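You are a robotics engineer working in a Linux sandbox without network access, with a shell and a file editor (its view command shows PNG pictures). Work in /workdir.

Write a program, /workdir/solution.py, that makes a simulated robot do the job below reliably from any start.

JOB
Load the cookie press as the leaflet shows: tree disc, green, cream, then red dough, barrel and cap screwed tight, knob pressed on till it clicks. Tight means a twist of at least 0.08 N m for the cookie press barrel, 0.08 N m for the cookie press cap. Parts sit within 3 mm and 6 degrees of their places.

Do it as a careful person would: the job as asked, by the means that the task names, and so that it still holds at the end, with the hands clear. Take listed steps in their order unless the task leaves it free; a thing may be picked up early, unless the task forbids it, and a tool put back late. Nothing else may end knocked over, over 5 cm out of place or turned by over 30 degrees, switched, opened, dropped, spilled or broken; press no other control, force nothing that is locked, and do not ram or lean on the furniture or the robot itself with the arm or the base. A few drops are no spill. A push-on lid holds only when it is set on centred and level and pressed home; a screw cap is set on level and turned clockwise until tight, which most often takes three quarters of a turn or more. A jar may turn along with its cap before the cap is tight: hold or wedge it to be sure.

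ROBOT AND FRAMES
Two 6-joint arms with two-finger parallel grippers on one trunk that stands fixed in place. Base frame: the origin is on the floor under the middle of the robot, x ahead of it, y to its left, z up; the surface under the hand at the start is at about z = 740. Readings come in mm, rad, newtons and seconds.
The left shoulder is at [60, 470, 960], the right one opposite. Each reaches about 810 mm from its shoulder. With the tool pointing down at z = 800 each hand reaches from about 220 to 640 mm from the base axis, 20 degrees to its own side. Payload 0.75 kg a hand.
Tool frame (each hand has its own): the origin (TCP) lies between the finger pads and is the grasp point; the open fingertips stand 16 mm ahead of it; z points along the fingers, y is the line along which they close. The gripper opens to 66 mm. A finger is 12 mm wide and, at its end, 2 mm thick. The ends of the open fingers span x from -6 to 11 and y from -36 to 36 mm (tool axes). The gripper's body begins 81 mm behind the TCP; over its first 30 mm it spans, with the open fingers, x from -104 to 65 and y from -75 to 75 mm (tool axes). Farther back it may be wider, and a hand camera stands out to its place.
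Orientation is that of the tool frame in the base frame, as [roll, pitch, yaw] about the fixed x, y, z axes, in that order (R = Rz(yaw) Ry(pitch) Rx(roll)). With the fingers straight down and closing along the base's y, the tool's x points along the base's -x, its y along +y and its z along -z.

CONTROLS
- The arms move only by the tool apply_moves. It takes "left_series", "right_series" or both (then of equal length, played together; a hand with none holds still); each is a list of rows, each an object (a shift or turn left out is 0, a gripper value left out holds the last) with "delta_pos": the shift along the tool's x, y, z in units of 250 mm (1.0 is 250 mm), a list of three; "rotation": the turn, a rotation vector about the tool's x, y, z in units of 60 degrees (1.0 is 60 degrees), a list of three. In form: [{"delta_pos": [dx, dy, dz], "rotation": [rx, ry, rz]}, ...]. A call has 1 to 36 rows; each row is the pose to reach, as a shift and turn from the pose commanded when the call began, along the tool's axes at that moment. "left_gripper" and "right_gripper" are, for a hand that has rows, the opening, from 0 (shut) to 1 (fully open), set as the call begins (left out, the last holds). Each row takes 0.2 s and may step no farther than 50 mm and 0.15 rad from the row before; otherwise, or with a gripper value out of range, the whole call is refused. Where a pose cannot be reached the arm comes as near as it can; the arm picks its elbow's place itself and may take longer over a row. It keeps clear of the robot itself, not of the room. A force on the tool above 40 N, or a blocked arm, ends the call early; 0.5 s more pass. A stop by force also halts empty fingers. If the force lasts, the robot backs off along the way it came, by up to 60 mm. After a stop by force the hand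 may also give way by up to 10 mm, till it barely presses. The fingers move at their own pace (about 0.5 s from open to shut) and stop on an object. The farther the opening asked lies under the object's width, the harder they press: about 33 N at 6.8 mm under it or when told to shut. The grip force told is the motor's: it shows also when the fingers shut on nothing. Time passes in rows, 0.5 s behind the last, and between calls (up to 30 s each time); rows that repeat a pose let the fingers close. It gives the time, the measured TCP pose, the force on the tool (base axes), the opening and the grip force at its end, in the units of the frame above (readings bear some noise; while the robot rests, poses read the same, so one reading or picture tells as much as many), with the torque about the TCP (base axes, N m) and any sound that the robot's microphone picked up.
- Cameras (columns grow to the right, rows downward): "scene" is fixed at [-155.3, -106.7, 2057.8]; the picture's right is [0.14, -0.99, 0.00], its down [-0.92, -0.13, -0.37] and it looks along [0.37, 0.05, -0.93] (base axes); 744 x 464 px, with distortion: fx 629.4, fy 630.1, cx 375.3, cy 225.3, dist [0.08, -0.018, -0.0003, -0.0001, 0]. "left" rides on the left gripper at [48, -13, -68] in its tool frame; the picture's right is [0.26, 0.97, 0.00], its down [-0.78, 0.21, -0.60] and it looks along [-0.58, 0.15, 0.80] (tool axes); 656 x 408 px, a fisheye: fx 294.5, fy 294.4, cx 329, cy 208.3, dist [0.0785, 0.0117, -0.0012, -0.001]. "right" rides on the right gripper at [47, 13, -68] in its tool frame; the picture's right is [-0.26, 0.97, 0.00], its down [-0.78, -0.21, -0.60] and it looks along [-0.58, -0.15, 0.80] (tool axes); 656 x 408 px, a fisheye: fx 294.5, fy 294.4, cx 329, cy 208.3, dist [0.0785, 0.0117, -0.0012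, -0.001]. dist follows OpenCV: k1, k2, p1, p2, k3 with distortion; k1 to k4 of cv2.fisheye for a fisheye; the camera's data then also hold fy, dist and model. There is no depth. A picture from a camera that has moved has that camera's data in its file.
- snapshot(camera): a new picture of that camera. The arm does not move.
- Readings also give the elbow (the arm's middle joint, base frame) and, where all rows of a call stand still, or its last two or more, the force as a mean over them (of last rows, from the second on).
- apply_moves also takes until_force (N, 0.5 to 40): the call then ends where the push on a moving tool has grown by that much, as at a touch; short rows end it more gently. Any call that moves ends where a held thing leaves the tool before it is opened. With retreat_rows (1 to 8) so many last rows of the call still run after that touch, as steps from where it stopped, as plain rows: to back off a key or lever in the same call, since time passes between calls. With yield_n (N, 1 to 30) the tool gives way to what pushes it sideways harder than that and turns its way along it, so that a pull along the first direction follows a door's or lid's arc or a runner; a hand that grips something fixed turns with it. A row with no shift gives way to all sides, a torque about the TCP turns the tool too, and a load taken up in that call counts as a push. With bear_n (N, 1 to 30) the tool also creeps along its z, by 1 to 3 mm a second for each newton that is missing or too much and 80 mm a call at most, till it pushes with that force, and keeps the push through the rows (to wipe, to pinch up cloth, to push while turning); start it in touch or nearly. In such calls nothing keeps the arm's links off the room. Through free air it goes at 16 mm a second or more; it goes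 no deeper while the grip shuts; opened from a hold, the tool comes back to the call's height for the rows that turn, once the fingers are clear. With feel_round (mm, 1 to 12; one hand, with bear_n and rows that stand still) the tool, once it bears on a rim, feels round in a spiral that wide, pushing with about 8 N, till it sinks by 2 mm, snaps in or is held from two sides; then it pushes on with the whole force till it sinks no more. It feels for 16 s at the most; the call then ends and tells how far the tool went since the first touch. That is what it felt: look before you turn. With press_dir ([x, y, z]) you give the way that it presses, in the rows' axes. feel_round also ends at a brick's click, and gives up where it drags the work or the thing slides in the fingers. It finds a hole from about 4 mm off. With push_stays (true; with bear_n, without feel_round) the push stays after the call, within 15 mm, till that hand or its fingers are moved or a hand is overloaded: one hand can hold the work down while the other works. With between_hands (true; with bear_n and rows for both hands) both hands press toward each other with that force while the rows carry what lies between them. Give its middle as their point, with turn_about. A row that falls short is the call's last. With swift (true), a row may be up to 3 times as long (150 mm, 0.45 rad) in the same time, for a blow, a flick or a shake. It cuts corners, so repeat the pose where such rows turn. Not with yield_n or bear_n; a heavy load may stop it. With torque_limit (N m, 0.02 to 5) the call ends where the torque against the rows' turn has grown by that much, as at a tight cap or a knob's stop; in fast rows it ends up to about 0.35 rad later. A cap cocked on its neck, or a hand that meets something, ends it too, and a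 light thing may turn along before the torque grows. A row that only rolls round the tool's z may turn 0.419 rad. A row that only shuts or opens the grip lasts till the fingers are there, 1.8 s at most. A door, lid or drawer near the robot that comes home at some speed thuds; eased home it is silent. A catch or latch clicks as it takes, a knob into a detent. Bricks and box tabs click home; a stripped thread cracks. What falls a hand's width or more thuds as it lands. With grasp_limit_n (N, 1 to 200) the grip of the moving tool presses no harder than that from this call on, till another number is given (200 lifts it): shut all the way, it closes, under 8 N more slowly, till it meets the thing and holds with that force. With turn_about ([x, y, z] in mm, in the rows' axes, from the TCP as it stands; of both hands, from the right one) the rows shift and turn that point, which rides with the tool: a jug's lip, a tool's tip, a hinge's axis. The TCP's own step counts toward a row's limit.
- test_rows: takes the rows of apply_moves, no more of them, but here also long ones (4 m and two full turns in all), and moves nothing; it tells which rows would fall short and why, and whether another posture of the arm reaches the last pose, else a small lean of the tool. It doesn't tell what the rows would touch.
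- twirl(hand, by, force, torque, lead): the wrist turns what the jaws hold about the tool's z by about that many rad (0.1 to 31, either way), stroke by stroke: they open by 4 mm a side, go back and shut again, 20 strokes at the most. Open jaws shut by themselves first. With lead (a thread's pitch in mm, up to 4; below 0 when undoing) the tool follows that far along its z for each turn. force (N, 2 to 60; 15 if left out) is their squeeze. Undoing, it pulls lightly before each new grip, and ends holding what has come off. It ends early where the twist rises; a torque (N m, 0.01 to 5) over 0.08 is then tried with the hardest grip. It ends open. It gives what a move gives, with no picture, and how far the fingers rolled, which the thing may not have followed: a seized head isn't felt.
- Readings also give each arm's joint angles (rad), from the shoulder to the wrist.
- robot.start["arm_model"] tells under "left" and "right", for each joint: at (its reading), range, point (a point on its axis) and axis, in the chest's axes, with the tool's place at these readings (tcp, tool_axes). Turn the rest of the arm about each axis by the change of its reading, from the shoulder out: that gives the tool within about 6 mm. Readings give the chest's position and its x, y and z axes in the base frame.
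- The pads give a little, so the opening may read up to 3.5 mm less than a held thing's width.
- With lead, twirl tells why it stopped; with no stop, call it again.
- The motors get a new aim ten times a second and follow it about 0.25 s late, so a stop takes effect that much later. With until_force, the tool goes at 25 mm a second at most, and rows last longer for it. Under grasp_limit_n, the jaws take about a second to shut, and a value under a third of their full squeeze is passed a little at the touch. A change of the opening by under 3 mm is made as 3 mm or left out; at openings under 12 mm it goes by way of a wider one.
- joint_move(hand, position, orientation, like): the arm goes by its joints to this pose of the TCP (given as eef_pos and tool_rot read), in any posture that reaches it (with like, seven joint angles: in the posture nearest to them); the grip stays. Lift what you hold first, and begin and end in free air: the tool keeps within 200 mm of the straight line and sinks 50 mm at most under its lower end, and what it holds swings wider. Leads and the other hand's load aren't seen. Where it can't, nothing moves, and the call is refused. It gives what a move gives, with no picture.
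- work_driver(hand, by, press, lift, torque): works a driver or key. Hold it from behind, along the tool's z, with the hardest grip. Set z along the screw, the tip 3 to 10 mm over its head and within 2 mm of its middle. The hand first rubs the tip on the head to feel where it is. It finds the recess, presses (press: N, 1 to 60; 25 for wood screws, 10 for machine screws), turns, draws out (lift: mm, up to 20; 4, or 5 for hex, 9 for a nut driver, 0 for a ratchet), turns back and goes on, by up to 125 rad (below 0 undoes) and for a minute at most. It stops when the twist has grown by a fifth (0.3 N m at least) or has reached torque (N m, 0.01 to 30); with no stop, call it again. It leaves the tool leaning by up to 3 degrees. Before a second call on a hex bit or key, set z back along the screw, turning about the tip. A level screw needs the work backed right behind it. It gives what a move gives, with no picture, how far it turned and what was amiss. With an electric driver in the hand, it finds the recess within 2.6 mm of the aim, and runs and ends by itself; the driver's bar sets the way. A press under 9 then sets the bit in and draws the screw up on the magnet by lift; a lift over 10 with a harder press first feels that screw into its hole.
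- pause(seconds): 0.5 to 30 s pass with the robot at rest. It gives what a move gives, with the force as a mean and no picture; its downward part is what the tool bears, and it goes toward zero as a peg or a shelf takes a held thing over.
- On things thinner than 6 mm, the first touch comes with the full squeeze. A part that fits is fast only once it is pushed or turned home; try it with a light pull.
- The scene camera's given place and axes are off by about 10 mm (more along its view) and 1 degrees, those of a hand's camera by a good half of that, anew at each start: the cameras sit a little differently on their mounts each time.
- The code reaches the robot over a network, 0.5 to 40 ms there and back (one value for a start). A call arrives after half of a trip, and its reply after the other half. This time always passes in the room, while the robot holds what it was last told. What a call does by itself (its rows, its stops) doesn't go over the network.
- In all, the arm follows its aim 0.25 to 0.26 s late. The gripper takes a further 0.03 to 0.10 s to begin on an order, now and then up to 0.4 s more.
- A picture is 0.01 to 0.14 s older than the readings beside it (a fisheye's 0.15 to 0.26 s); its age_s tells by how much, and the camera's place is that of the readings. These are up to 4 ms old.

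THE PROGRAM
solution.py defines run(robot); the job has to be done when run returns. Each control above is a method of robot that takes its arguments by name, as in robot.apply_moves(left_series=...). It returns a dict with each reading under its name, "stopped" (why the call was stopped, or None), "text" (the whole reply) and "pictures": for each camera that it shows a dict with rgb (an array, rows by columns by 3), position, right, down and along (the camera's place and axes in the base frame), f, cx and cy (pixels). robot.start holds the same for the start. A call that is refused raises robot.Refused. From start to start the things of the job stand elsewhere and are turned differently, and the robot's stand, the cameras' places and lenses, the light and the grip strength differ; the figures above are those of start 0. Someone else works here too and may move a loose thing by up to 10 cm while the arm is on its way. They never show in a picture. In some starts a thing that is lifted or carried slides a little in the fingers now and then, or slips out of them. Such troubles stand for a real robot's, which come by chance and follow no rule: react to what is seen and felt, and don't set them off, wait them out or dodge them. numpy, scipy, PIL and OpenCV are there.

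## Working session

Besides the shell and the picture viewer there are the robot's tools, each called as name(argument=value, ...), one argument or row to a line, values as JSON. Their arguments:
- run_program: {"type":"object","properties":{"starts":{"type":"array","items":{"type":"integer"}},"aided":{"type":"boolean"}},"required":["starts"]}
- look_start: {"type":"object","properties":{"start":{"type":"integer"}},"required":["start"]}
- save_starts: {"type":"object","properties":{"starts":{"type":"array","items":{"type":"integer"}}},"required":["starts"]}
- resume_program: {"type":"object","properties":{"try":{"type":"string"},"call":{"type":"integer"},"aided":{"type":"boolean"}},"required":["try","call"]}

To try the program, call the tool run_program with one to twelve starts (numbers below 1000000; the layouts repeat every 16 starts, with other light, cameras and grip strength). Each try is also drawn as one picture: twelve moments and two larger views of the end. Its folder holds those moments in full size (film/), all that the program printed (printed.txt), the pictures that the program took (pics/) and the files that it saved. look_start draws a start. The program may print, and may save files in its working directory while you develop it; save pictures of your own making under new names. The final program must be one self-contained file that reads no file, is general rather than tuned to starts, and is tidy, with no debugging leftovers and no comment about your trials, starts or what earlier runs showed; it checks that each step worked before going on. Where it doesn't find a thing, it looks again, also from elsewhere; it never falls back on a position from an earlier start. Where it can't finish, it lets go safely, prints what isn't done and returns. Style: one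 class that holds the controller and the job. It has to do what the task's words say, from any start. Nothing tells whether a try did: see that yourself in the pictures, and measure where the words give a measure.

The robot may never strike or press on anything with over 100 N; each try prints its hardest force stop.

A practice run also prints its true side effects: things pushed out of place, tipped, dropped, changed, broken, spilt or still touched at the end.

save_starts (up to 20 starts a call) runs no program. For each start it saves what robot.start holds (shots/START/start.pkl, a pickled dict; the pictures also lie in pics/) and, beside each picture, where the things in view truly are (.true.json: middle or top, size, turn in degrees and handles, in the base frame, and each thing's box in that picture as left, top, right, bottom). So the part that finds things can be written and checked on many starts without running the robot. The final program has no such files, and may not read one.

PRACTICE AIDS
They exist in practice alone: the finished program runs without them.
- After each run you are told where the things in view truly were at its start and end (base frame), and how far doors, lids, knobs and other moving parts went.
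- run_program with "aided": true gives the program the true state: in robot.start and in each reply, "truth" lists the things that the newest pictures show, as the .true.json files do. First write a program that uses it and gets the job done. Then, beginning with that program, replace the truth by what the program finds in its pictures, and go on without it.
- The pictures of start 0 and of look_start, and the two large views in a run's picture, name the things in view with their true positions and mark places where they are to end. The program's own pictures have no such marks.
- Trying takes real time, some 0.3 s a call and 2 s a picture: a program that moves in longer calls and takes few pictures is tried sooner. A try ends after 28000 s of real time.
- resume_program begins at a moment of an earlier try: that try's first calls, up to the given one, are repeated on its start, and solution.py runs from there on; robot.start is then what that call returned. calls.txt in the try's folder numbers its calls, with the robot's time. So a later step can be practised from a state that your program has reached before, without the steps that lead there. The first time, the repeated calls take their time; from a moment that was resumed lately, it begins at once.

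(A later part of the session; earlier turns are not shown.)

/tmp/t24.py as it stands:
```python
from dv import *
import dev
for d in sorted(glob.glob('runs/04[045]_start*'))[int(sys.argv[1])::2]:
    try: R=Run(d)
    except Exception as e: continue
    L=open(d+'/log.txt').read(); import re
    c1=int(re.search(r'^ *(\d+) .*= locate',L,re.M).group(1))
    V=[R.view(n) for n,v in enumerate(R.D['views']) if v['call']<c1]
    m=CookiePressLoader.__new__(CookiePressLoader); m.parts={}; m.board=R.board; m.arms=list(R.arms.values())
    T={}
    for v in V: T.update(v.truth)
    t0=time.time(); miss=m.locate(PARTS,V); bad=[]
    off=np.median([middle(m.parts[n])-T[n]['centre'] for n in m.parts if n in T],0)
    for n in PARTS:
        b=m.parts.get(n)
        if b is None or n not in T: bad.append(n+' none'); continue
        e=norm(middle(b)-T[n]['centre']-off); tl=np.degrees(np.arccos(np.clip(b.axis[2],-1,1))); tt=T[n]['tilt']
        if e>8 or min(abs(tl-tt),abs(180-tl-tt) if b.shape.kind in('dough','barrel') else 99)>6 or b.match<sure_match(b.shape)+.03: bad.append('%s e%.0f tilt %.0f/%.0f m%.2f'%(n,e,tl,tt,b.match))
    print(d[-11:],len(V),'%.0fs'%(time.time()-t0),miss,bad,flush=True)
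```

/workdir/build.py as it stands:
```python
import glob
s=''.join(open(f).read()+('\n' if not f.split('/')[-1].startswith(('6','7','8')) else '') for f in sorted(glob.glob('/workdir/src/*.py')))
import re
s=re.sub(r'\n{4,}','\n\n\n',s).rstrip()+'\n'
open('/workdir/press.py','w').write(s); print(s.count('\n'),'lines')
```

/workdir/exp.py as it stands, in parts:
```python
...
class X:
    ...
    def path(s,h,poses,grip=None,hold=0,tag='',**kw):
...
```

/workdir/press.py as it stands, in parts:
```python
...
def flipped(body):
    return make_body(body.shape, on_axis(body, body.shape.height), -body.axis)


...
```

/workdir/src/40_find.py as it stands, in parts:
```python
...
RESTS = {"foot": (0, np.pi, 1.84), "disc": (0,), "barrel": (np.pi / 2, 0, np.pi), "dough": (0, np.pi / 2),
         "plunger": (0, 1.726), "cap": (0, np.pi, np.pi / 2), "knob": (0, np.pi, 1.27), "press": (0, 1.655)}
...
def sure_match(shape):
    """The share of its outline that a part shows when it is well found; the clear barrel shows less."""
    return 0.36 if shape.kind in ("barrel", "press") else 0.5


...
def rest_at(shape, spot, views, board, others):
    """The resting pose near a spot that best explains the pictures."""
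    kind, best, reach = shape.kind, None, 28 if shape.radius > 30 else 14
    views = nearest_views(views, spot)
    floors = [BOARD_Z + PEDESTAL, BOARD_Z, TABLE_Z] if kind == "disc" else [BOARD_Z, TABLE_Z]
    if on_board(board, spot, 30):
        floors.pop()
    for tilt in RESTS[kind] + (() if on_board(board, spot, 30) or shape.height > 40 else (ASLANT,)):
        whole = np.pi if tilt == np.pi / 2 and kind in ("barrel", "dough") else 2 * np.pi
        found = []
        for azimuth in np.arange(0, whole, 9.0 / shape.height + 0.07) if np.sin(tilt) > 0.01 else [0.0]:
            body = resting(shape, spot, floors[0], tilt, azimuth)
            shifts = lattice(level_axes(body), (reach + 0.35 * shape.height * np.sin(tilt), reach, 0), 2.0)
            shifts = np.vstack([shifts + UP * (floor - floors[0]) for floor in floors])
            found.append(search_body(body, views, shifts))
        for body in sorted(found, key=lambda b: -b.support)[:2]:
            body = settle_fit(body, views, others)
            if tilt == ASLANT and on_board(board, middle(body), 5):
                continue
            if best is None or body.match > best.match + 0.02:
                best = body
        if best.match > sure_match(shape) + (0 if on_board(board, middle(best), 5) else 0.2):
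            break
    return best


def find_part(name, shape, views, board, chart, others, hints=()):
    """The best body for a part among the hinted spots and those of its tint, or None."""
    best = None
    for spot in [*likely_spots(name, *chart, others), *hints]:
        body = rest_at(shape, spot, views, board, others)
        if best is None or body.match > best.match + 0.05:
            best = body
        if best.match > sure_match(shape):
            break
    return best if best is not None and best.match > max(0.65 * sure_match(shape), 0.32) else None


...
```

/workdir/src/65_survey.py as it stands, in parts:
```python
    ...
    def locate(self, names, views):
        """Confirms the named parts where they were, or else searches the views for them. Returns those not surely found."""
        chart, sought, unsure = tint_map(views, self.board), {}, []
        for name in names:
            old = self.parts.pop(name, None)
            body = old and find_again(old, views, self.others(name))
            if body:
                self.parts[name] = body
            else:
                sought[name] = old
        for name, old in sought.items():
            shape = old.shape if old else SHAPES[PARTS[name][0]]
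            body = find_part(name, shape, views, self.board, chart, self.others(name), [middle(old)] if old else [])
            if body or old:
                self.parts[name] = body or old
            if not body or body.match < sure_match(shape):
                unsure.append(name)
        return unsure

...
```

```bash
cd /workdir && cat > /tmp/e4.py <<'EOF'
import sys; sys.path.insert(0,'/tmp'); from ed import *
sub('40_find.py','''        if best.match > sure_match(shape):
            break
    return best if''','''        if best.match > sure_match(shape) + (0.12 if shape.height < 40 else 0):
            break
    return best if''')
sub('65_survey.py','''            if body or old:
''','''            if body and old and name == "barrel" and body.axis @ old.axis < 0:
                body = Record(**{**vars(body), **vars(flipped(body))})
            if body or old:
''')
EOF
python3 /tmp/e4.py; python3 build.py; (./py /tmp/t24.py 0 > /tmp/o0 & ./py /tmp/t24.py 1 > /tmp/o1; wait; cat /tmp/o0 /tmp/o1 | grep -v '\[\] \[\]'); sed -n '/= survey/,+12p' runs/040_start50/log.txt | cut -c1-100; sed -n '/= survey/,+12p' runs/045_start77/log.txt | cut -c1-100
```

```text
1804 lines
040_start53 23 11s [] ['barrel e3 tilt 90/90 m0.39']
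044_start62 24 9s [] ['barrel e1 tilt 89/90 m0.39']
045_start70 24 28s [] ['barrel e4 tilt 89/90 m0.38']
045_start78 24 16s ['barrel'] ['barrel e4 tilt 91/90 m0.32']
045_start67 23 4s [] ['knob e3 tilt 0/0 m0.52']
  57  110.9  = survey   
      disc [340.4 313.2 760. ] t0.0 m0.71 
      flower [341.1 227.7 760. ] t0.0 m0.82 
      star [340.3 398.8 760. ] t0.0 m0.81 
      green [ 442.3 -339.1  747.9] t23.0 m0.76 
      red [ 250.8 -253.2  750. ] t0.0 m0.82 
      foot [500.5  27.6 750. ] t0.0 m0.70 
      cap [ 553.2 -262.5  750. ] t0.0 m0.67 
      knob [412.5 399.8 750. ] t0.0 m0.69 
      plunger [524.6 232.6 750. ] t0.0 m0.75 
      cream [ 445.3 -201.3  750. ] t0.0 m0.75 
      barrel [599.5 128.8 773.4] t88.9 m0.46 real 126
  57  110.9  > fit_disc disc
  60  126.9  = survey   
      disc [330.3 297.3 760. ] t0.0 m0.71 
      flower [331.4 212.  760. ] t0.0 m0.81 
      star [329.4 382.7 760. ] t0.0 m0.87 
      green [ 267.  -126.8  750. ] t0.0 m0.74 
      red [ 400.2 -350.3  750.4] t33.0 m0.83 
      foot [363.   17.7 750. ] t0.0 m0.68 
      cap [ 467.3 -256.   750. ] t0.0 m0.61 
      knob [526.8 376.  750. ] t0.0 m0.60 
      plunger [468.8 209.6 750. ] t0.0 m0.80 
      cream [ 319.8 -332.8  750. ] t0.0 m0.75 
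      barrel [525.4  38.4 775.5] t90.3 m0.41 real 126
  60  126.9  > fit_disc disc
```

```bash
cd /workdir && cat > /tmp/e5.py <<'EOF'
import sys; sys.path.insert(0,'/tmp'); from ed import *
sub('40_find.py','''            if best is None or body.match > best.match + 0.02:
''','''            if best is None or body.match > best.match + (0.02 if tilt == RESTS[kind][0] else 0.07):
''')
EOF
python3 /tmp/e5.py; python3 build.py; cat > tools/brief.sh <<'EOF'
#!/bin/bash
for d in runs/$1_*; do echo "== $d $(tail -1 $d/printed.txt)"; grep '^ *[0-9]* *[0-9.]* *! \(fit\|rec\)\|> tamp\|STOPPED\|= screw_down\|= foot_follows\|> look_\|> make_room\|Traceback' $d/log.txt | cut -c1-110 | sed 's/^ *\([0-9]*\) *[0-9.]* */\1 /; s/= screw_down -> /sd/; s/= foot_follows -> /ff/; s/STOPPED stopped in row [0-9]* //; s/; the commanded.*//; s/Trouble//; s/ *$//' | tr '\n' '|' | cut -c1-1200; echo; done
EOF
chmod +x tools/brief.sh
```

```text
1804 lines
```

run_program(
  starts=[80,82,84,85,87,88,90,91,93,94,95,86],
  aided=true,
)

```text
start 80: the program ran to its end; ended at 1138 s after 617 calls; force stops 0; side effects: none; picture: runs/046_start80/film.png
truly, at the start (base frame, mm): cookie press foot middle [456.0, 66.0, 764.0], turned 44.0 degrees; tree disc middle [284.0, 237.0, 761.0], turned -50.0 degrees; chilled green dough middle [286.0, -287.0, 764.0], turned 69.0 degrees; chilled cream dough middle [223.0, -379.0, 764.0], turned 76.0 degrees; chilled red dough middle [367.0, -135.0, 764.0], turned -33.0 degrees; cookie press plunger middle [502.0, -222.0, 800.0], turned -163.0 degrees; cookie press barrel middle [499.0, 208.0, 772.0], turned 123.0 degrees; cookie press cap middle [447.0, -356.0, 763.0], turned 107.0 degrees; cookie press knob middle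 [405.0, 321.0, 764.0], turned -21.0 degrees; flower disc middle [285.0, 152.0, 761.0], turned -50.0 degrees; star disc middle [283.0, 322.0, 761.0], turned -50.0 degrees; blue work board middle [356.0, -7.0, 750.0], turned -90.0 degrees; cookie press leaflet middle [685.0, 18.0, 873.0], turned -89.0 degrees
truly, at the end (base frame, mm): cookie press foot middle [296.0, -45.0, 764.0], turned 180.0 degrees; chilled green dough middle [295.0, -44.0, 778.0], turned -11.0 degrees; chilled cream dough middle [295.0, -44.0, 806.0], turned -9.0 degrees; chilled red dough middle [297.0, -44.0, 834.0], turned -109.0 degrees; cookie press plunger middle [296.0, -45.0, 898.0], turned 128.0 degrees; cookie press barrel middle [296.0, -45.0, 827.0], turned -59.0 degrees; cookie press cap middle [296.0, -45.0, 890.0], turned 39.0 degrees; cookie press knob middle [296.0, -45.0, 950.0], turned 162.0 degrees; star disc middle [283.0, 322.0, 761.0], turned -50.0 degrees; flower disc middle [285.0, 152.0, 761.0], turned -50.0 degrees
The cookie press is loaded.
1137.7 real 1649

start 82: the program ran to its end; ended at 980 s after 542 calls; force stops 0; side effects: none; picture: runs/046_start82/film.png
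truly, at the start (base frame, mm): cookie press foot middle [488.0, 27.0, 764.0], turned -141.0 degrees; tree disc middle [330.0, 312.0, 761.0], turned -50.0 degrees; chilled green dough middle [430.0, -345.0, 760.0], turned -175.0 degrees; chilled cream dough middle [433.0, -201.0, 764.0], turned -13.0 degrees; chilled red dough middle [239.0, -252.0, 764.0], turned -160.0 degrees; cookie press plunger middle [513.0, 231.0, 800.0], turned -108.0 degrees; cookie press barrel middle [534.0, 161.0, 772.0], turned -122.0 degrees; cookie press cap middle [540.0, -262.0, 763.0], turned -151.0 degrees; cookie press knob middle [402.0, 398.0, 764.0], turned 15.0 degrees; flower disc middle [330.0, 227.0, 761.0], turned -50.0 degrees; blue work board middle [400.0, 67.0, 750.0], turned -90.0 degrees; star disc middle [330.0, 397.0, 761.0], turned -50.0 degrees
truly, at the end (base frame, mm): cookie press foot middle [280.0, -90.0, 764.0], turned -143.0 degrees; chilled green dough middle [279.0, -90.0, 778.0], turned -154.0 degrees; chilled cream dough middle [281.0, -90.0, 806.0], turned -90.0 degrees; chilled red dough middle [280.0, -90.0, 834.0], turned 134.0 degrees; cookie press plunger middle [280.0, -90.0, 898.0], turned -95.0 degrees; cookie press barrel middle [280.0, -90.0, 827.0], turned 16.0 degrees; cookie press cap middle [280.0, -90.0, 890.0], turned 125.0 degrees; cookie press knob middle [280.0, -90.0, 950.0], turned -116.0 degrees; star disc middle [330.0, 397.0, 761.0], turned -50.0 degrees; flower disc middle [330.0, 227.0, 761.0], turned -50.0 degrees
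The cookie press is loaded.
980.4 real 1549

start 84: the program ran to its end; ended at 948 s after 521 calls; force stops 0; side effects: none; picture: runs/046_start84/film.png
truly, at the start (base frame, mm): cookie press foot middle [427.0, -113.0, 764.0], turned -41.0 degrees; tree disc middle [384.0, 161.0, 761.0], turned -51.0 degrees; chilled green dough middle [305.0, -104.0, 764.0], turned -150.0 degrees; chilled cream dough middle [442.0, -358.0, 764.0], turned 119.0 degrees; chilled red dough middle [460.0, -294.0, 764.0], turned 37.0 degrees; cookie press plunger middle [532.0, -282.0, 800.0], turned -106.0 degrees; cookie press barrel middle [507.0, 120.0, 772.0], turned -95.0 degrees; cookie press cap middle [575.0, -126.0, 763.0], turned -81.0 degrees; cookie press knob middle [544.0, 256.0, 764.0], turned -41.0 degrees; flower disc middle [383.0, 76.0, 761.0], turned -51.0 degrees; star disc middle [386.0, 246.0, 761.0], turned -51.0 degrees; blue work board middle [451.0, -85.0, 750.0], turned -91.0 degrees
truly, at the end (base frame, mm): cookie press foot middle [322.0, -237.0, 764.0], turned -150.0 degrees; chilled green dough middle [323.0, -236.0, 778.0], turned 147.0 degrees; chilled cream dough middle [321.0, -236.0, 806.0], turned -52.0 degrees; chilled red dough middle [323.0, -238.0, 834.0], turned -38.0 degrees; cookie press plunger middle [322.0, -238.0, 898.0], turned -180.0 degrees; cookie press barrel middle [322.0, -237.0, 827.0], turned -100.0 degrees; cookie press cap middle [322.0, -237.0, 890.0], turned 179.0 degrees; cookie press knob middle [322.0, -238.0, 950.0], turned -66.0 degrees; star disc middle [385.0, 246.0, 761.0], turned -51.0 degrees
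The cookie press is loaded.
948.3 real 1434

start 85: the program ran to its end; ended at 1063 s after 588 calls; force stops 0; side effects: none; picture: runs/046_start85/film.png
truly, at the start (base frame, mm): cookie press foot middle [575.0, 32.0, 764.0], turned -140.0 degrees; tree disc middle [432.0, 208.0, 761.0], turned -52.0 degrees; chilled green dough middle [378.0, -116.0, 764.0], turned 22.0 degrees; chilled cream dough middle [447.0, -387.0, 764.0], turned 101.0 degrees; chilled red dough middle [509.0, -166.0, 764.0], turned -62.0 degrees; cookie press plunger middle [613.0, -213.0, 800.0], turned -110.0 degrees; cookie press barrel middle [576.0, 136.0, 772.0], turned -136.0 degrees; cookie press cap middle [570.0, -290.0, 763.0], turned 92.0 degrees; cookie press knob middle [565.0, 298.0, 764.0], turned -178.0 degrees; flower disc middle [430.0, 123.0, 761.0], turned -52.0 degrees; star disc middle [435.0, 293.0, 761.0], turned -52.0 degrees; blue work board middle [496.0, -39.0, 750.0], turned -92.0 degrees
truly, at the end (base frame, mm): cookie press foot middle [362.0, -216.0, 764.0], turned -44.0 degrees; chilled green dough middle [361.0, -215.0, 778.0], turned -41.0 degrees; chilled cream dough middle [363.0, -215.0, 806.0], turned 21.0 degrees; chilled red dough middle [363.0, -217.0, 834.0], turned 72.0 degrees; cookie press plunger middle [361.0, -216.0, 898.0], turned -131.0 degrees; cookie press barrel middle [362.0, -216.0, 827.0], turned -32.0 degrees; cookie press cap middle [362.0, -216.0, 890.0], turned -156.0 degrees; cookie press knob middle [361.0, -216.0, 950.0], turned 136.0 degrees; star disc middle [434.0, 293.0, 761.0], turned -52.0 degrees
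The cookie press is loaded.
1062.9 real 1536

start 87: the program ran to its end; ended at 1022 s after 540 calls; force stops 0; side effects: none; picture: runs/046_start87/film.png
truly, at the start (base frame, mm): cookie press foot middle [343.0, -4.0, 764.0], turned -112.0 degrees; tree disc middle [335.0, 225.0, 761.0], turned -50.0 degrees; chilled green dough middle [386.0, -258.0, 764.0], turned 16.0 degrees; chilled cream dough middle [252.0, -285.0, 764.0], turned 116.0 degrees; chilled red dough middle [326.0, -359.0, 764.0], turned 61.0 degrees; cookie press plunger middle [473.0, -334.0, 800.0], turned 105.0 degrees; cookie press barrel middle [547.0, 265.0, 772.0], turned 58.0 degrees; cookie press cap middle [488.0, -262.0, 763.0], turned -153.0 degrees; cookie press knob middle [497.0, 357.0, 764.0], turned -38.0 degrees; flower disc middle [335.0, 140.0, 761.0], turned -50.0 degrees; blue work board middle [405.0, -20.0, 750.0], turned -90.0 degrees; star disc middle [334.0, 310.0, 761.0], turned -50.0 degrees
truly, at the end (base frame, mm): cookie press foot middle [314.0, -84.0, 764.0], turned 169.0 degrees; chilled green dough middle [315.0, -85.0, 778.0], turned -77.0 degrees; chilled cream dough middle [313.0, -86.0, 806.0], turned 51.0 degrees; chilled red dough middle [315.0, -85.0, 834.0], turned -8.0 degrees; cookie press plunger middle [314.0, -85.0, 898.0], turned 33.0 degrees; cookie press barrel middle [314.0, -84.0, 827.0], turned -157.0 degrees; cookie press cap middle [314.0, -84.0, 890.0], turned 128.0 degrees; cookie press knob middle [314.0, -85.0, 950.0], turned 179.0 degrees; star disc middle [334.0, 309.0, 761.0], turned -50.0 degrees; flower disc middle [335.0, 139.0, 761.0], turned -50.0 degrees
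The cookie press is loaded.
1022.2 real 1497

start 88: the program ran to its end; ended at 1128 s after 607 calls; force stops 0; side effects: none; picture: runs/046_start88/film.png
truly, at the start (base frame, mm): cookie press foot middle [332.0, -131.0, 764.0], turned -153.0 degrees; tree disc middle [338.0, 148.0, 761.0], turned -50.0 degrees; chilled green dough middle [262.0, -471.0, 764.0], turned -85.0 degrees; chilled cream dough middle [453.0, -469.0, 764.0], turned 166.0 degrees; chilled red dough middle [421.0, -190.0, 764.0], turned 83.0 degrees; cookie press plunger middle [558.0, -182.0, 800.0], turned -22.0 degrees; cookie press barrel middle [568.0, 166.0, 772.0], turned 64.0 degrees; cookie press cap middle [515.0, -274.0, 763.0], turned 47.0 degrees; cookie press knob middle [513.0, 248.0, 764.0], turned -16.0 degrees; flower disc middle [338.0, 63.0, 761.0], turned -50.0 degrees; blue work board middle [409.0, -97.0, 750.0], turned -90.0 degrees; star disc middle [337.0, 233.0, 761.0], turned -50.0 degrees; cookie press leaflet middle [707.0, -135.0, 873.0], turned -86.0 degrees
truly, at the end (base frame, mm): cookie press foot middle [288.0, -103.0, 764.0], turned -43.0 degrees; chilled green dough middle [289.0, -104.0, 778.0], turned -153.0 degrees; chilled cream dough middle [289.0, -103.0, 806.0], turned 106.0 degrees; chilled red dough middle [289.0, -104.0, 834.0], turned 19.0 degrees; cookie press plunger middle [289.0, -103.0, 898.0], turned 95.0 degrees; cookie press barrel middle [288.0, -103.0, 827.0], turned 108.0 degrees; cookie press cap middle [288.0, -103.0, 890.0], turned -19.0 degrees; cookie press knob middle [289.0, -103.0, 950.0], turned 69.0 degrees; star disc middle [337.0, 233.0, 761.0], turned -50.0 degrees
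The cookie press is loaded.
1127.7 real 1635

start 90: the program ran to its end; ended at 1234 s after 570 calls; force stops 0; side effects: none; picture: runs/046_start90/film.png
truly, at the start (base frame, mm): cookie press foot middle [589.0, 210.0, 764.0], turned -155.0 degrees; tree disc middle [421.0, 383.0, 761.0], turned -48.0 degrees; chilled green dough middle [398.0, -252.0, 764.0], turned 13.0 degrees; chilled cream dough middle [339.0, -22.0, 764.0], turned -166.0 degrees; chilled red dough middle [455.0, -87.0, 764.0], turned 76.0 degrees; cookie press plunger middle [631.0, 67.0, 800.0], turned -158.0 degrees; cookie press barrel middle [639.0, 445.0, 772.0], turned 148.0 degrees; cookie press cap middle [559.0, -181.0, 763.0], turned -123.0 degrees; cookie press knob middle [573.0, 430.0, 764.0], turned 177.0 degrees; flower disc middle [423.0, 298.0, 761.0], turned -48.0 degrees; star disc middle [418.0, 468.0, 761.0], turned -48.0 degrees; blue work board middle [498.0, 140.0, 750.0], turned -88.0 degrees
truly, at the end (base frame, mm): cookie press foot middle [384.0, 187.0, 764.0], turned 85.0 degrees; tree disc middle [385.0, 186.0, 762.0], turned -13.0 degrees; chilled green dough middle [398.0, -252.0, 764.0], turned 13.0 degrees; chilled cream dough middle [384.0, -162.0, 764.0], turned 4.0 degrees; chilled red dough middle [470.0, -173.0, 764.0], turned 77.0 degrees; cookie press plunger middle [631.0, 67.0, 800.0], turned -158.0 degrees; cookie press barrel middle [384.0, 187.0, 827.0], turned -138.0 degrees; cookie press cap middle [492.0, 436.0, 763.0], turned -3.0 degrees; cookie press knob middle [573.0, 430.0, 764.0], turned 177.0 degrees; star disc middle [419.0, 468.0, 761.0], turned -48.0 degrees; flower disc middle [423.0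, 298.0, 761.0], turned -48.0 degrees
Stopped, as there is no way to take the cream. Not fitted: green, cream, red, plunger, cap, knob.
1234.0 real 1599

start 91: the program ran to its end; ended at 893 s after 492 calls; force stops 0; side effects: none; picture: runs/046_start91/film.png
truly, at the start (base frame, mm): cookie press foot middle [333.0, 47.0, 764.0], turned 103.0 degrees; tree disc middle [285.0, 245.0, 761.0], turned -50.0 degrees; chilled green dough middle [344.0, -299.0, 764.0], turned -24.0 degrees; chilled cream dough middle [236.0, -2.0, 764.0], turned 25.0 degrees; chilled red dough middle [340.0, -90.0, 764.0], turned -118.0 degrees; cookie press plunger middle [419.0, -351.0, 800.0], turned 86.0 degrees; cookie press barrel middle [499.0, 69.0, 772.0], turned 160.0 degrees; cookie press cap middle [494.0, -77.0, 763.0], turned 118.0 degrees; cookie press knob middle [470.0, 356.0, 764.0], turned -177.0 degrees; flower disc middle [285.0, 160.0, 761.0], turned -50.0 degrees; blue work board middle [355.0, 0.0, 750.0], turned -90.0 degrees; star disc middle [285.0, 330.0, 761.0], turned -50.0 degrees
truly, at the end (base frame, mm): cookie press foot middle [408.0, -178.0, 764.0], turned -51.0 degrees; chilled green dough middle [408.0, -178.0, 778.0], turned 0.0 degrees; chilled cream dough middle [409.0, -179.0, 806.0], turned -44.0 degrees; chilled red dough middle [408.0, -179.0, 834.0], turned 41.0 degrees; cookie press plunger middle [407.0, -178.0, 898.0], turned 5.0 degrees; cookie press barrel middle [408.0, -178.0, 827.0], turned 138.0 degrees; cookie press cap middle [408.0, -178.0, 890.0], turned -11.0 degrees; cookie press knob middle [407.0, -178.0, 950.0], turned 112.0 degrees; star disc middle [285.0, 330.0, 761.0], turned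 -50.0 degrees; flower disc middle [285.0, 160.0, 761.0], turned -50.0 degrees
The cookie press is loaded.
893.3 real 1359

start 93: the program ran to its end; ended at 1047 s after 477 calls; force stops 0; side effects: none; picture: runs/046_start93/film.png
truly, at the start (base frame, mm): cookie press foot middle [362.0, 20.0, 764.0], turned 38.0 degrees; tree disc middle [328.0, 298.0, 761.0], turned -49.0 degrees; chilled green dough middle [267.0, -125.0, 764.0], turned 118.0 degrees; chilled cream dough middle [321.0, -330.0, 764.0], turned -13.0 degrees; chilled red dough middle [402.0, -355.0, 760.0], turned -40.0 degrees; cookie press plunger middle [466.0, 212.0, 800.0], turned 23.0 degrees; cookie press barrel middle [550.0, 98.0, 772.0], turned -24.0 degrees; cookie press cap middle [468.0, -252.0, 763.0], turned -83.0 degrees; cookie press knob middle [522.0, 378.0, 764.0], turned 144.0 degrees; flower disc middle [329.0, 213.0, 761.0], turned -49.0 degrees; blue work board middle [402.0, 55.0, 750.0], turned -89.0 degrees; star disc middle [326.0, 383.0, 761.0], turned -49.0 degrees; cookie press leaflet middle [736.0, 10.0, 873.0], turned -82.0 degrees
truly, at the end (base frame, mm): cookie press foot middle [313.0, 51.0, 764.0], turned 68.0 degrees; tree disc middle [313.0, 51.0, 762.0], turned -76.0 degrees; chilled green dough middle [267.0, -125.0, 764.0], turned 118.0 degrees; chilled cream dough middle [321.0, -330.0, 764.0], turned -13.0 degrees; chilled red dough middle [402.0, -355.0, 760.0], turned -41.0 degrees; cookie press plunger middle [427.0, 382.0, 800.0], turned 34.0 degrees; cookie press barrel middle [593.0, 107.0, 763.0], turned -5.0 degrees; cookie press cap middle [468.0, -252.0, 763.0], turned -83.0 degrees; cookie press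 knob middle [315.0, -68.0, 764.0], turned -149.0 degrees; star disc middle [326.0, 383.0, 761.0], turned -49.0 degrees; flower disc middle [329.0, 213.0, 761.0], turned -49.0 degrees
Stopped, as there is no way to take the barrel. Not fitted: barrel, green, cream, red, plunger, cap, knob.
1046.9 real 1334

start 94: the program ran to its end; ended at 975 s after 528 calls; force stops 0; side effects: none; picture: runs/046_start94/film.png
truly, at the start (base frame, mm): cookie press foot middle [401.0, -5.0, 764.0], turned 116.0 degrees; tree disc middle [381.0, 239.0, 761.0], turned -50.0 degrees; chilled green dough middle [479.0, -221.0, 764.0], turned -7.0 degrees; chilled cream dough middle [417.0, -180.0, 764.0], turned 37.0 degrees; chilled red dough middle [276.0, -167.0, 760.0], turned -117.0 degrees; cookie press plunger middle [602.0, 4.0, 800.0], turned 103.0 degrees; cookie press barrel middle [547.0, 242.0, 772.0], turned -136.0 degrees; cookie press cap middle [576.0, -315.0, 763.0], turned 51.0 degrees; cookie press knob middle [578.0, 332.0, 764.0], turned -71.0 degrees; blue work board middle [452.0, -6.0, 750.0], turned -90.0 degrees; flower disc middle [381.0, 154.0, 761.0], turned -50.0 degrees; star disc middle [381.0, 324.0, 761.0], turned -50.0 degrees
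truly, at the end (base frame, mm): cookie press foot middle [323.0, -66.0, 764.0], turned -2.0 degrees; tree disc middle [324.0, -67.0, 762.0], turned 86.0 degrees; chilled green dough middle [323.0, -67.0, 778.0], turned -69.0 degrees; chilled cream dough middle [324.0, -66.0, 806.0], turned -32.0 degrees; chilled red dough middle [324.0, -65.0, 834.0], turned -173.0 degrees; cookie press plunger middle [323.0, -66.0, 898.0], turned 93.0 degrees; cookie press barrel middle [323.0, -66.0, 827.0], turned -91.0 degrees; cookie press cap middle [323.0, -66.0, 890.0], turned 94.0 degrees; cookie press knob middle [323.0, -66.0, 950.0], turned -19.0 degrees; star disc middle [381.0, 324.0, 761.0], turned -50.0 degrees; flower disc middle [381.0, 154.0, 761.0], turned -50.0 degrees
The cookie press is loaded.
974.5 real 1443

start 95: the program ran to its end; ended at 1068 s after 579 calls; force stops 0; side effects: none; picture: runs/046_start95/film.png
truly, at the start (base frame, mm): cookie press foot middle [394.0, 41.0, 764.0], turned 158.0 degrees; tree disc middle [335.0, 295.0, 761.0], turned -50.0 degrees; chilled green dough middle [283.0, 82.0, 764.0], turned 51.0 degrees; chilled cream dough middle [376.0, -65.0, 764.0], turned 6.0 degrees; chilled red dough middle [210.0, -141.0, 758.0], turned 89.0 degrees; cookie press plunger middle [517.0, 85.0, 800.0], turned -68.0 degrees; cookie press barrel middle [525.0, 206.0, 772.0], turned -156.0 degrees; cookie press cap middle [490.0, -67.0, 763.0], turned 89.0 degrees; cookie press knob middle [535.0, 360.0, 764.0], turned -174.0 degrees; star disc middle [335.0, 380.0, 761.0], turned -50.0 degrees; blue work board middle [405.0, 50.0, 750.0], turned -90.0 degrees; flower disc middle [335.0, 210.0, 761.0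], turned -50.0 degrees; cookie press leaflet middle [719.0, 78.0, 873.0], turned -85.0 degrees
truly, at the end (base frame, mm): cookie press foot middle [342.0, -218.0, 764.0], turned -128.0 degrees; chilled green dough middle [342.0, -218.0, 778.0], turned -147.0 degrees; chilled cream dough middle [343.0, -220.0, 806.0], turned -78.0 degrees; chilled red dough middle [343.0, -220.0, 834.0], turned 51.0 degrees; cookie press plunger middle [342.0, -218.0, 898.0], turned 161.0 degrees; cookie press barrel middle [342.0, -218.0, 827.0], turned 154.0 degrees; cookie press cap middle [342.0, -218.0, 890.0], turned -33.0 degrees; cookie press knob middle [342.0, -218.0, 950.0], turned 127.0 degrees; star disc middle [335.0, 380.0, 761.0], turned -50.0 degrees; flower disc middle [335.0, 210.0, 761.0], turned -50.0 degrees
The cookie press is loaded.
1067.5 real 1545

start 86: the program ran to its end; ended at 1632 s after 832 calls; force stops 0; side effects: none; picture: runs/046_start86/film.png
truly, at the start (base frame, mm): cookie press foot middle [556.0, -15.0, 764.0], turned -56.0 degrees; tree disc middle [481.0, 259.0, 761.0], turned -50.0 degrees; chilled green dough middle [396.0, -372.0, 764.0], turned 73.0 degrees; chilled cream dough middle [577.0, -272.0, 764.0], turned -4.0 degrees; chilled red dough middle [452.0, -105.0, 764.0], turned 127.0 degrees; cookie press plunger middle [611.0, -185.0, 800.0], turned 151.0 degrees; cookie press barrel middle [668.0, 265.0, 772.0], turned -1.0 degrees; cookie press cap middle [608.0, -340.0, 763.0], turned -86.0 degrees; cookie press knob middle [625.0, 350.0, 764.0], turned 96.0 degrees; flower disc middle [480.0, 174.0, 761.0], turned -50.0 degrees; star disc middle [481.0, 344.0, 761.0], turned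 -50.0 degrees; blue work board middle [549.0, 14.0, 750.0], turned -90.0 degrees
truly, at the end (base frame, mm): cookie press foot middle [425.0, -176.0, 764.0], turned 12.0 degrees; chilled green dough middle [425.0, -177.0, 778.0], turned -76.0 degrees; chilled cream dough middle [425.0, -175.0, 806.0], turned 65.0 degrees; chilled red dough middle [426.0, -177.0, 834.0], turned 105.0 degrees; cookie press plunger middle [426.0, -177.0, 898.0], turned 65.0 degrees; cookie press barrel middle [425.0, -176.0, 827.0], turned 99.0 degrees; cookie press cap middle [425.0, -176.0, 890.0], turned -4.0 degrees; cookie press knob middle [426.0, -177.0, 950.0], turned -64.0 degrees; star disc middle [481.0, 344.0, 761.0], turned -50.0 degrees
The cookie press is loaded.
1632.1 real 2047
```

```bash
cd /workdir; tools/brief.sh 046; cat > tools/f.sh <<'EOF'
#!/bin/bash
awk -v a=$2 -v b=$3 '$1>=a && $1<=b' runs/$1/log.txt | cut -c1-150 | grep -v 'ease\|= grip\|twist\|in_mouth\|> free_h\|> recover'${4:+"\|$4"} | sed 's/^ *\([0-9]*\) *[0-9.]* */\1 /; s/  */ /g'
EOF
chmod +x tools/f.sh
```

```text
== runs/046_start80 1137.7 real 1649
188 = screw_down  -> True|191 = foot_follows  -> False|301 = screw_down  -> True|307 = foot_follows  -> True|531 = screw_down  -> True|

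== runs/046_start82 980.4 real 1549
206 = screw_down  -> True|212 = foot_follows  -> True|382 ! fit_cap cap Lost('the cap is not where it was')|383 > look_for cap|464 = screw_down  -> True|

== runs/046_start84 948.3 real 1434
192 = screw_down  -> True|198 = foot_follows  -> True|443 = screw_down  -> True|

== runs/046_start85 1062.9 real 1536
68 (left hand): the held thing left the tool|70 ! fit_disc disc ('the foot has slipped from the hand')|73 > look_for foot|211 = screw_down  -> True|217 = foot_follows  -> True|319 ! fit_dough red Lost('the red is not where it was')|320 > look_for red|503 = screw_down  -> True|

== runs/046_start86 1632.1 real 2047
266 ! fit_barrel barrel ("the barrel doesn't go in")|275 > look_round|361 = screw_down  -> True|364 = foot_follows  -> False|473 = screw_down  -> True|479 = foot_follows  -> True|745 = screw_down  -> True|

== runs/046_start87 1022.2 real 1497
124 (left hand): the held thing left the tool|126 ! fit_barrel barrel ('the barrel has slipped from the hand')|129 > look_for barrel|224 = screw_down  -> True|230 = foot_follows  -> True|457 = screw_down  -> True|

== runs/046_start88 1127.7 real 1635
182 = screw_down  -> True|185 = foot_follows  -> False|303 = screw_down  -> True|309 = foot_follows  -> True|529 = screw_down  -> True|

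== runs/046_start90 1234.0 real 1599
177 = screw_down  -> True|180 = foot_follows  -> False|294 = screw_down  -> True|300 = foot_follows  -> True|303 ! fit_dough green Blocked('there is no way to take the green')|304 > look_round|342 > make_room green|359 ! fit_dough green Blocked('there is no way to take the green')|360 > look_round|399 > make_room green|404 ! recover there is no way to take the green green Lost('the red is not where it was')|405 > look_for red|414 ! fit_dough green Blocked('there is no way to take the cream')|414 > look_round|453 > make_room cream|471 ! fit_dough green Blocked('there is no way to take the cream')|472 > look_round|510 > make_room cream|510 ! recover there is no way to take the cream green Blocked('there is no way to take the foot')|510 > look_round|549 > make_room foot|567 ! fit_dough green Blocked('there is no way to take the cream')|

== runs/046_start91 893.3 real 1359
171 = screw_down  -> True|177 = foot_follows  -> True|409 = screw_down  -> True|

== runs/046_start93 1046.9 real 1334
101 (left hand): the held thing left the tool|103 ! fit_barrel barrel ('the barrel has slipped from the hand')|106 > look_for barrel|114 > look_round|159 ! fit_barrel barrel Blocked('there is no way to take the barrel')|160 > look_round|198 > make_room barrel|222 ! fit_barrel barrel Blocked('there is no way to take the barrel')|223 > look_round|261 > make_room barrel|285 ! fit_barrel barrel Blocked('there is no way to take the barrel')|286 > look_round|324 > make_room barrel|348 ! fit_barrel barrel Blocked('there is no way to take the barrel')|349 > look_round|387 > make_room barrel|411 ! fit_barrel barrel Blocked('there is no way to take the barrel')|412 > look_round|450 > make_room barrel|474 ! fit_barrel barrel Blocked('there is no way to take the barrel')|

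== runs/046_start94 974.5 real 1443
188 = screw_down  -> True|194 = foot_follows  -> True|441 = screw_down  -> True|

== runs/046_start95 1067.5 real 1545
182 = screw_down  -> True|188 = foot_follows  -> True|327 ! fit_dough red Lost('the red is not where it was')|328 > look_for red|500 = screw_down  -> True|
```

```bash
cd /workdir && tools/f.sh 046_start90 300 570 'refit\|TRUTH\|locate\|truth in\|gauge' | cut -c1-140; tools/f.sh 046_start93 92 160 | cut -c1-170; tools/f.sh 046_start86 150 275 'refit' | cut -c1-150
```

```text
300 = foot_follows -> True 
303 > fit_dough green
303 > move_press 
303 ! plan green True Blocked('there is no way to take the green')
303 ! move_press Blocked('there is no way to take the green')
303 ! fit_dough green Blocked('there is no way to take the green')
304 > look_round 
342 > make_room green
342 = plan cap False -> hop(right g15 lean-30 -> [384.4 72.3 750. ] t0.0) 
342 > pick cap hop(right g15 lean-30 -> [384.4 72.3 750. ] t0.0)
351 > put right hop(right g15 lean-30 -> [384.4 72.3 750. ] t0.0)
359 > fit_dough green
359 > move_press 
359 ! plan green True Blocked('there is no way to take the green')
359 ! move_press Blocked('there is no way to take the green')
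359 ! fit_dough green Blocked('there is no way to take the green')
360 > look_round 
399 > make_room green
399 = plan red True -> hop(left g22 lean40 -> [502.5 223.8 750. ] t0.0) 
399 > pick red hop(left g22 lean40 -> [502.5 223.8 750. ] t0.0)
404 ! pick red hop(left g22 lean40 -> [502.5 223.8 750. ] t0.0) Lost('the red is not where it was')
404 ! make_room green Lost('the red is not where it was')
404 ! recover there is no way to take the green green Lost('the red is not where it was')
405 > look_for red
414 > fit_dough green
414 > move_press 
414 ! plan cream True Blocked('there is no way to take the cream')
414 ! move_press Blocked('there is no way to take the cream')
414 ! fit_dough green Blocked('there is no way to take the cream')
414 > look_round 
453 > make_room cream
453 = plan cap False -> hop(left g18 lean0 -> [499.7 433.8 750. ] t0.0) 
453 > pick cap hop(left g18 lean0 -> [499.7 433.8 750. ] t0.0)
463 > put left hop(left g18 lean0 -> [499.7 433.8 750. ] t0.0)
471 > fit_dough green
471 > move_press 
471 ! plan cream True Blocked('there is no way to take the cream')
471 ! move_press Blocked('there is no way to take the cream')
471 ! fit_dough green Blocked('there is no way to take the cream')
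472 > look_round 
510 > make_room cream
510 ! plan foot False Blocked('there is no way to take the foot')
510 ! make_room cream Blocked('there is no way to take the foot')
510 ! recover there is no way to take the cream green Blocked('there is no way to take the foot')
510 > look_round 
549 > make_room foot
549 = plan cream True -> hop(right g0 lean0 -> [ 387.5 -167.7 750. ] t0.0) 
549 > pick cream hop(right g0 lean0 -> [ 387.5 -167.7 750. ] t0.0)
559 > put right hop(right g0 lean0 -> [ 387.5 -167.7 750. ] t0.0)
567 > fit_dough green
567 > move_press 
567 ! plan cream True Blocked('there is no way to take the cream')
567 ! move_press Blocked('there is no way to take the cream')
567 ! fit_dough green Blocked('there is no way to take the cream')
567 > stand_down 
570 DONE
93 = refit barrel [v33] -> [526.1 40.1 774.5] t89.6 m0.51 
95 = refit barrel [v34] 4.00 -> [526.7 39.4 773.5] t89.4 m0.52 
100 > put left hop(left g23 lean-60 -> [430.4 322.4 750. ] t0.0)
101 STOPPED stopped in row 4 (left hand): the held thing left the tool; the commanded pose is now the measured one
103 ! put left hop(left g23 lean-60 -> [430.4 322.4 750. ] t0.0) Trouble('the barrel has slipped from the hand')
103 ! fit_barrel barrel Trouble('the barrel has slipped from the hand')
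106 > look_for barrel
108 TRUTH barrel [550. 98. 772.] -> [593. 107. 763.] tilt 90 (v35)
114 = locate [barrel] [v35,v36,v37,v38] -> [barrel] 
114 > look_round 
152 = locate [flower,star,green,red] [v39,v40,v41,v42] -> [] 
152 > fit_barrel barrel
152 > inspect left
159 = refit foot [v56,v57,v58] 14.00 -> [362.6 18.5 750.5] t0.1 m0.59 
159 ! plan barrel True Blocked('there is no way to take the barrel')
159 ! fit_barrel barrel Blocked('there is no way to take the barrel')
160 > look_round 
154 = sink left 772.17 0.00 -> 3.76 
167 = sink left 772.17 0.00 -> 8.59 
183 = sink left 772.17 0.00 -> 8.30 
196 = sink left 772.17 0.00 -> 8.23 
206 = sink left 772.17 0.00 -> 8.07 
216 = sink left 772.17 0.00 -> 8.14 
229 = sink left 772.17 0.00 -> 7.97 
238 = sink left 772.17 0.00 -> 8.15 
251 = sink left 772.17 0.00 -> 8.14 
266 = sink left 772.17 0.00 -> 8.52 
266 ! enter left [428.8 105.5 778.2] . 6 Trouble("the barrel doesn't go in")
266 ! fit_barrel barrel Trouble("the barrel doesn't go in")
267 = plan barrel -> hop(left g0 lean0 -> [547.3 347. 750. ] t0.0) 
267 > put left hop(left g0 lean0 -> [547.3 347. 750. ] t0.0)
270 truth in hand [-2. -0.4 57.5] tilt 180 w 44.8
270 = gauge left [v44] [ 0.4 -0.2 118.2] lean-0.9 mid [ 1.5 -0.3 55.7] m0.65
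275 > look_round 
```

```bash
cd /workdir && awk '$1>=128 && $1<=170' runs/046_start86/log.txt | cut -c1-150 | grep -v 'grip\|in_mouth' | sed 's/  */ /g' | tail -42;  tools/f.sh 046_start86 275 350 | grep 'TRUTH\|foot\|sink\|gauge\|truth\|bear' | cut -c1-150; grep -h 'sink left' runs/04[456]*/log.txt | awk '{printf "%s ", $NF}'
```

```text
 129 269.8 = refit barrel [v41] 4.00 -> [548.5 314.1 749.6] t0.1 m0.56 
 130 272.3 ease [ 0. -1.2 -0.1]
 134 276.5 > present left [428.8 105.5 778.2]
 136 279.8 truth in hand [ 0.6 2. 57.8] tilt 179 w 45.1
 137 282.4 ease [-1. -0.5 -8.6]
 138 282.4 truth in hand [ 0. 1.8 57.4] tilt 179 w 45.1
 138 282.4 = gauge left [v42,v43] [ 1.7 0.7 117.5] lean-0.7 mid [ 2.5 0.1 55. ] m0.57
 138 282.4 = refit foot [v43] 10.00 -> [428.6 105.9 750. ] t0.1 m0.73 
 138 282.4 = present -> . 
 138 282.4 > enter left [428.8 105.5 778.2] . 6
 139 285.3 ease [0.4 1.1 2. ]
 140 287.8 ease [ 1.6 -0.4 1. ]
 141 290.1 ease [ 1. 0.7 -0.6]
 142 292.4 ease [-1.6 -1.3 0.2]
 143 294.7 ease [-0.3 -0.1 0.7]
 144 297.1 ease [-0.1 0.4 -1.2]
 145 299.5 ease [ 0.1 -0.7 -1. ]
 146 302.0 ease [ 0.5 -0.5 0.1]
 147 304.3 ease [ 0.1 -1.9 0.6]
 148 306.6 ease [ 0.1 0.8 -1. ]
 149 309.2 ease [-2.3 -0.7 -1.3]
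 150 311.5 ease [0.1 0.7 0.3]
 151 313.9 ease [ 0.1 1.6 -1.2]
 152 316.2 ease [-1. 0.5 0.6]
 153 318.7 ease [-0.9 0.5 -0.2]
 154 320.2 = sink left 772.17 0.00 -> 3.76 
 155 322.5 ease [ 0.1 -1.5 -1.2]
 156 324.9 ease [-0.5 1.2 -1.9]
 157 327.2 ease [0.7 1.2 3.9]
 158 329.5 ease [ 1. -0.1 1.3]
 159 331.8 ease [ 1.7 -0.3 1.4]
 160 334.1 ease [ 0.5 -1.4 2. ]
 161 336.5 ease [ 1. -0.4 0.4]
 162 338.8 ease [0.7 0.9 0.2]
 163 341.1 ease [ 0.2 0.6 -0.4]
 164 343.4 ease [-0.7 -0.5 -0.5]
 165 345.9 ease [-2.3 0.5 -1.3]
 166 348.2 ease [ 0.1 -0.5 1.6]
 167 349.7 = sink left 772.17 0.00 -> 8.59 
 168 352.2 ease [0.5 0.5 0.6]
 169 354.6 ease [-0.6 -1.2 -0.4]
 170 357.0 ease [-1.8 1.3 -3.2]
277 TRUTH barrel [554. 344. 831.] -> [553. 343. 813.] tilt 180 (v45)
321 = refit foot [v63,v64,v65] 14.00 -> [427. 106.6 750. ] t0.1 m0.63 
334 truth in hand [-1.9 1.7 62.3] tilt 179 w 45.1
336 truth in hand [-1.1 1.3 62.3] tilt 180 w 45.1
336 = gauge left [v68,v69] [ -0.7 0.4 126. ] lean-0.2 mid [-0.5 0.2 63.5] m0.51
336 = refit foot [v69] 10.00 -> [426.9 106.8 749.9] t0.1 m0.74 
344 = sink left 771.99 0.00 -> -0.21 
345 = bear left 12 z 762.6 F [1.6, -2.0, 9.7]
0.25 0.58 1.98 4.06 -2.20 1.22 -0.09 1.37 6.05 2.83 7.27 7.42 5.95 7.39 7.10 7.35 0.89 0.71 2.36 2.30 4.23 -0.96 5.66 1.23 3.73 3.63 3.47 -0.67 1.34 4.86 1.45 0.74 1.48 4.98 6.63 1.80 3.58 2.93 4.06 5.47 4.45 5.37 4.83 5.43 5.22 5.37 0.29 -0.11 4.54 2.47 5.37 5.29 7.35 0.14 3.75 7.85 2.38 2.49 0.61 2.17 2.65 3.76 8.59 8.30 8.23 8.07 8.14 7.97 8.15 8.14 8.52 -0.21 1.68 1.15 4.02 -0.46 0.99 2.63 2.87 -0.60 0.82 2.67 
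```

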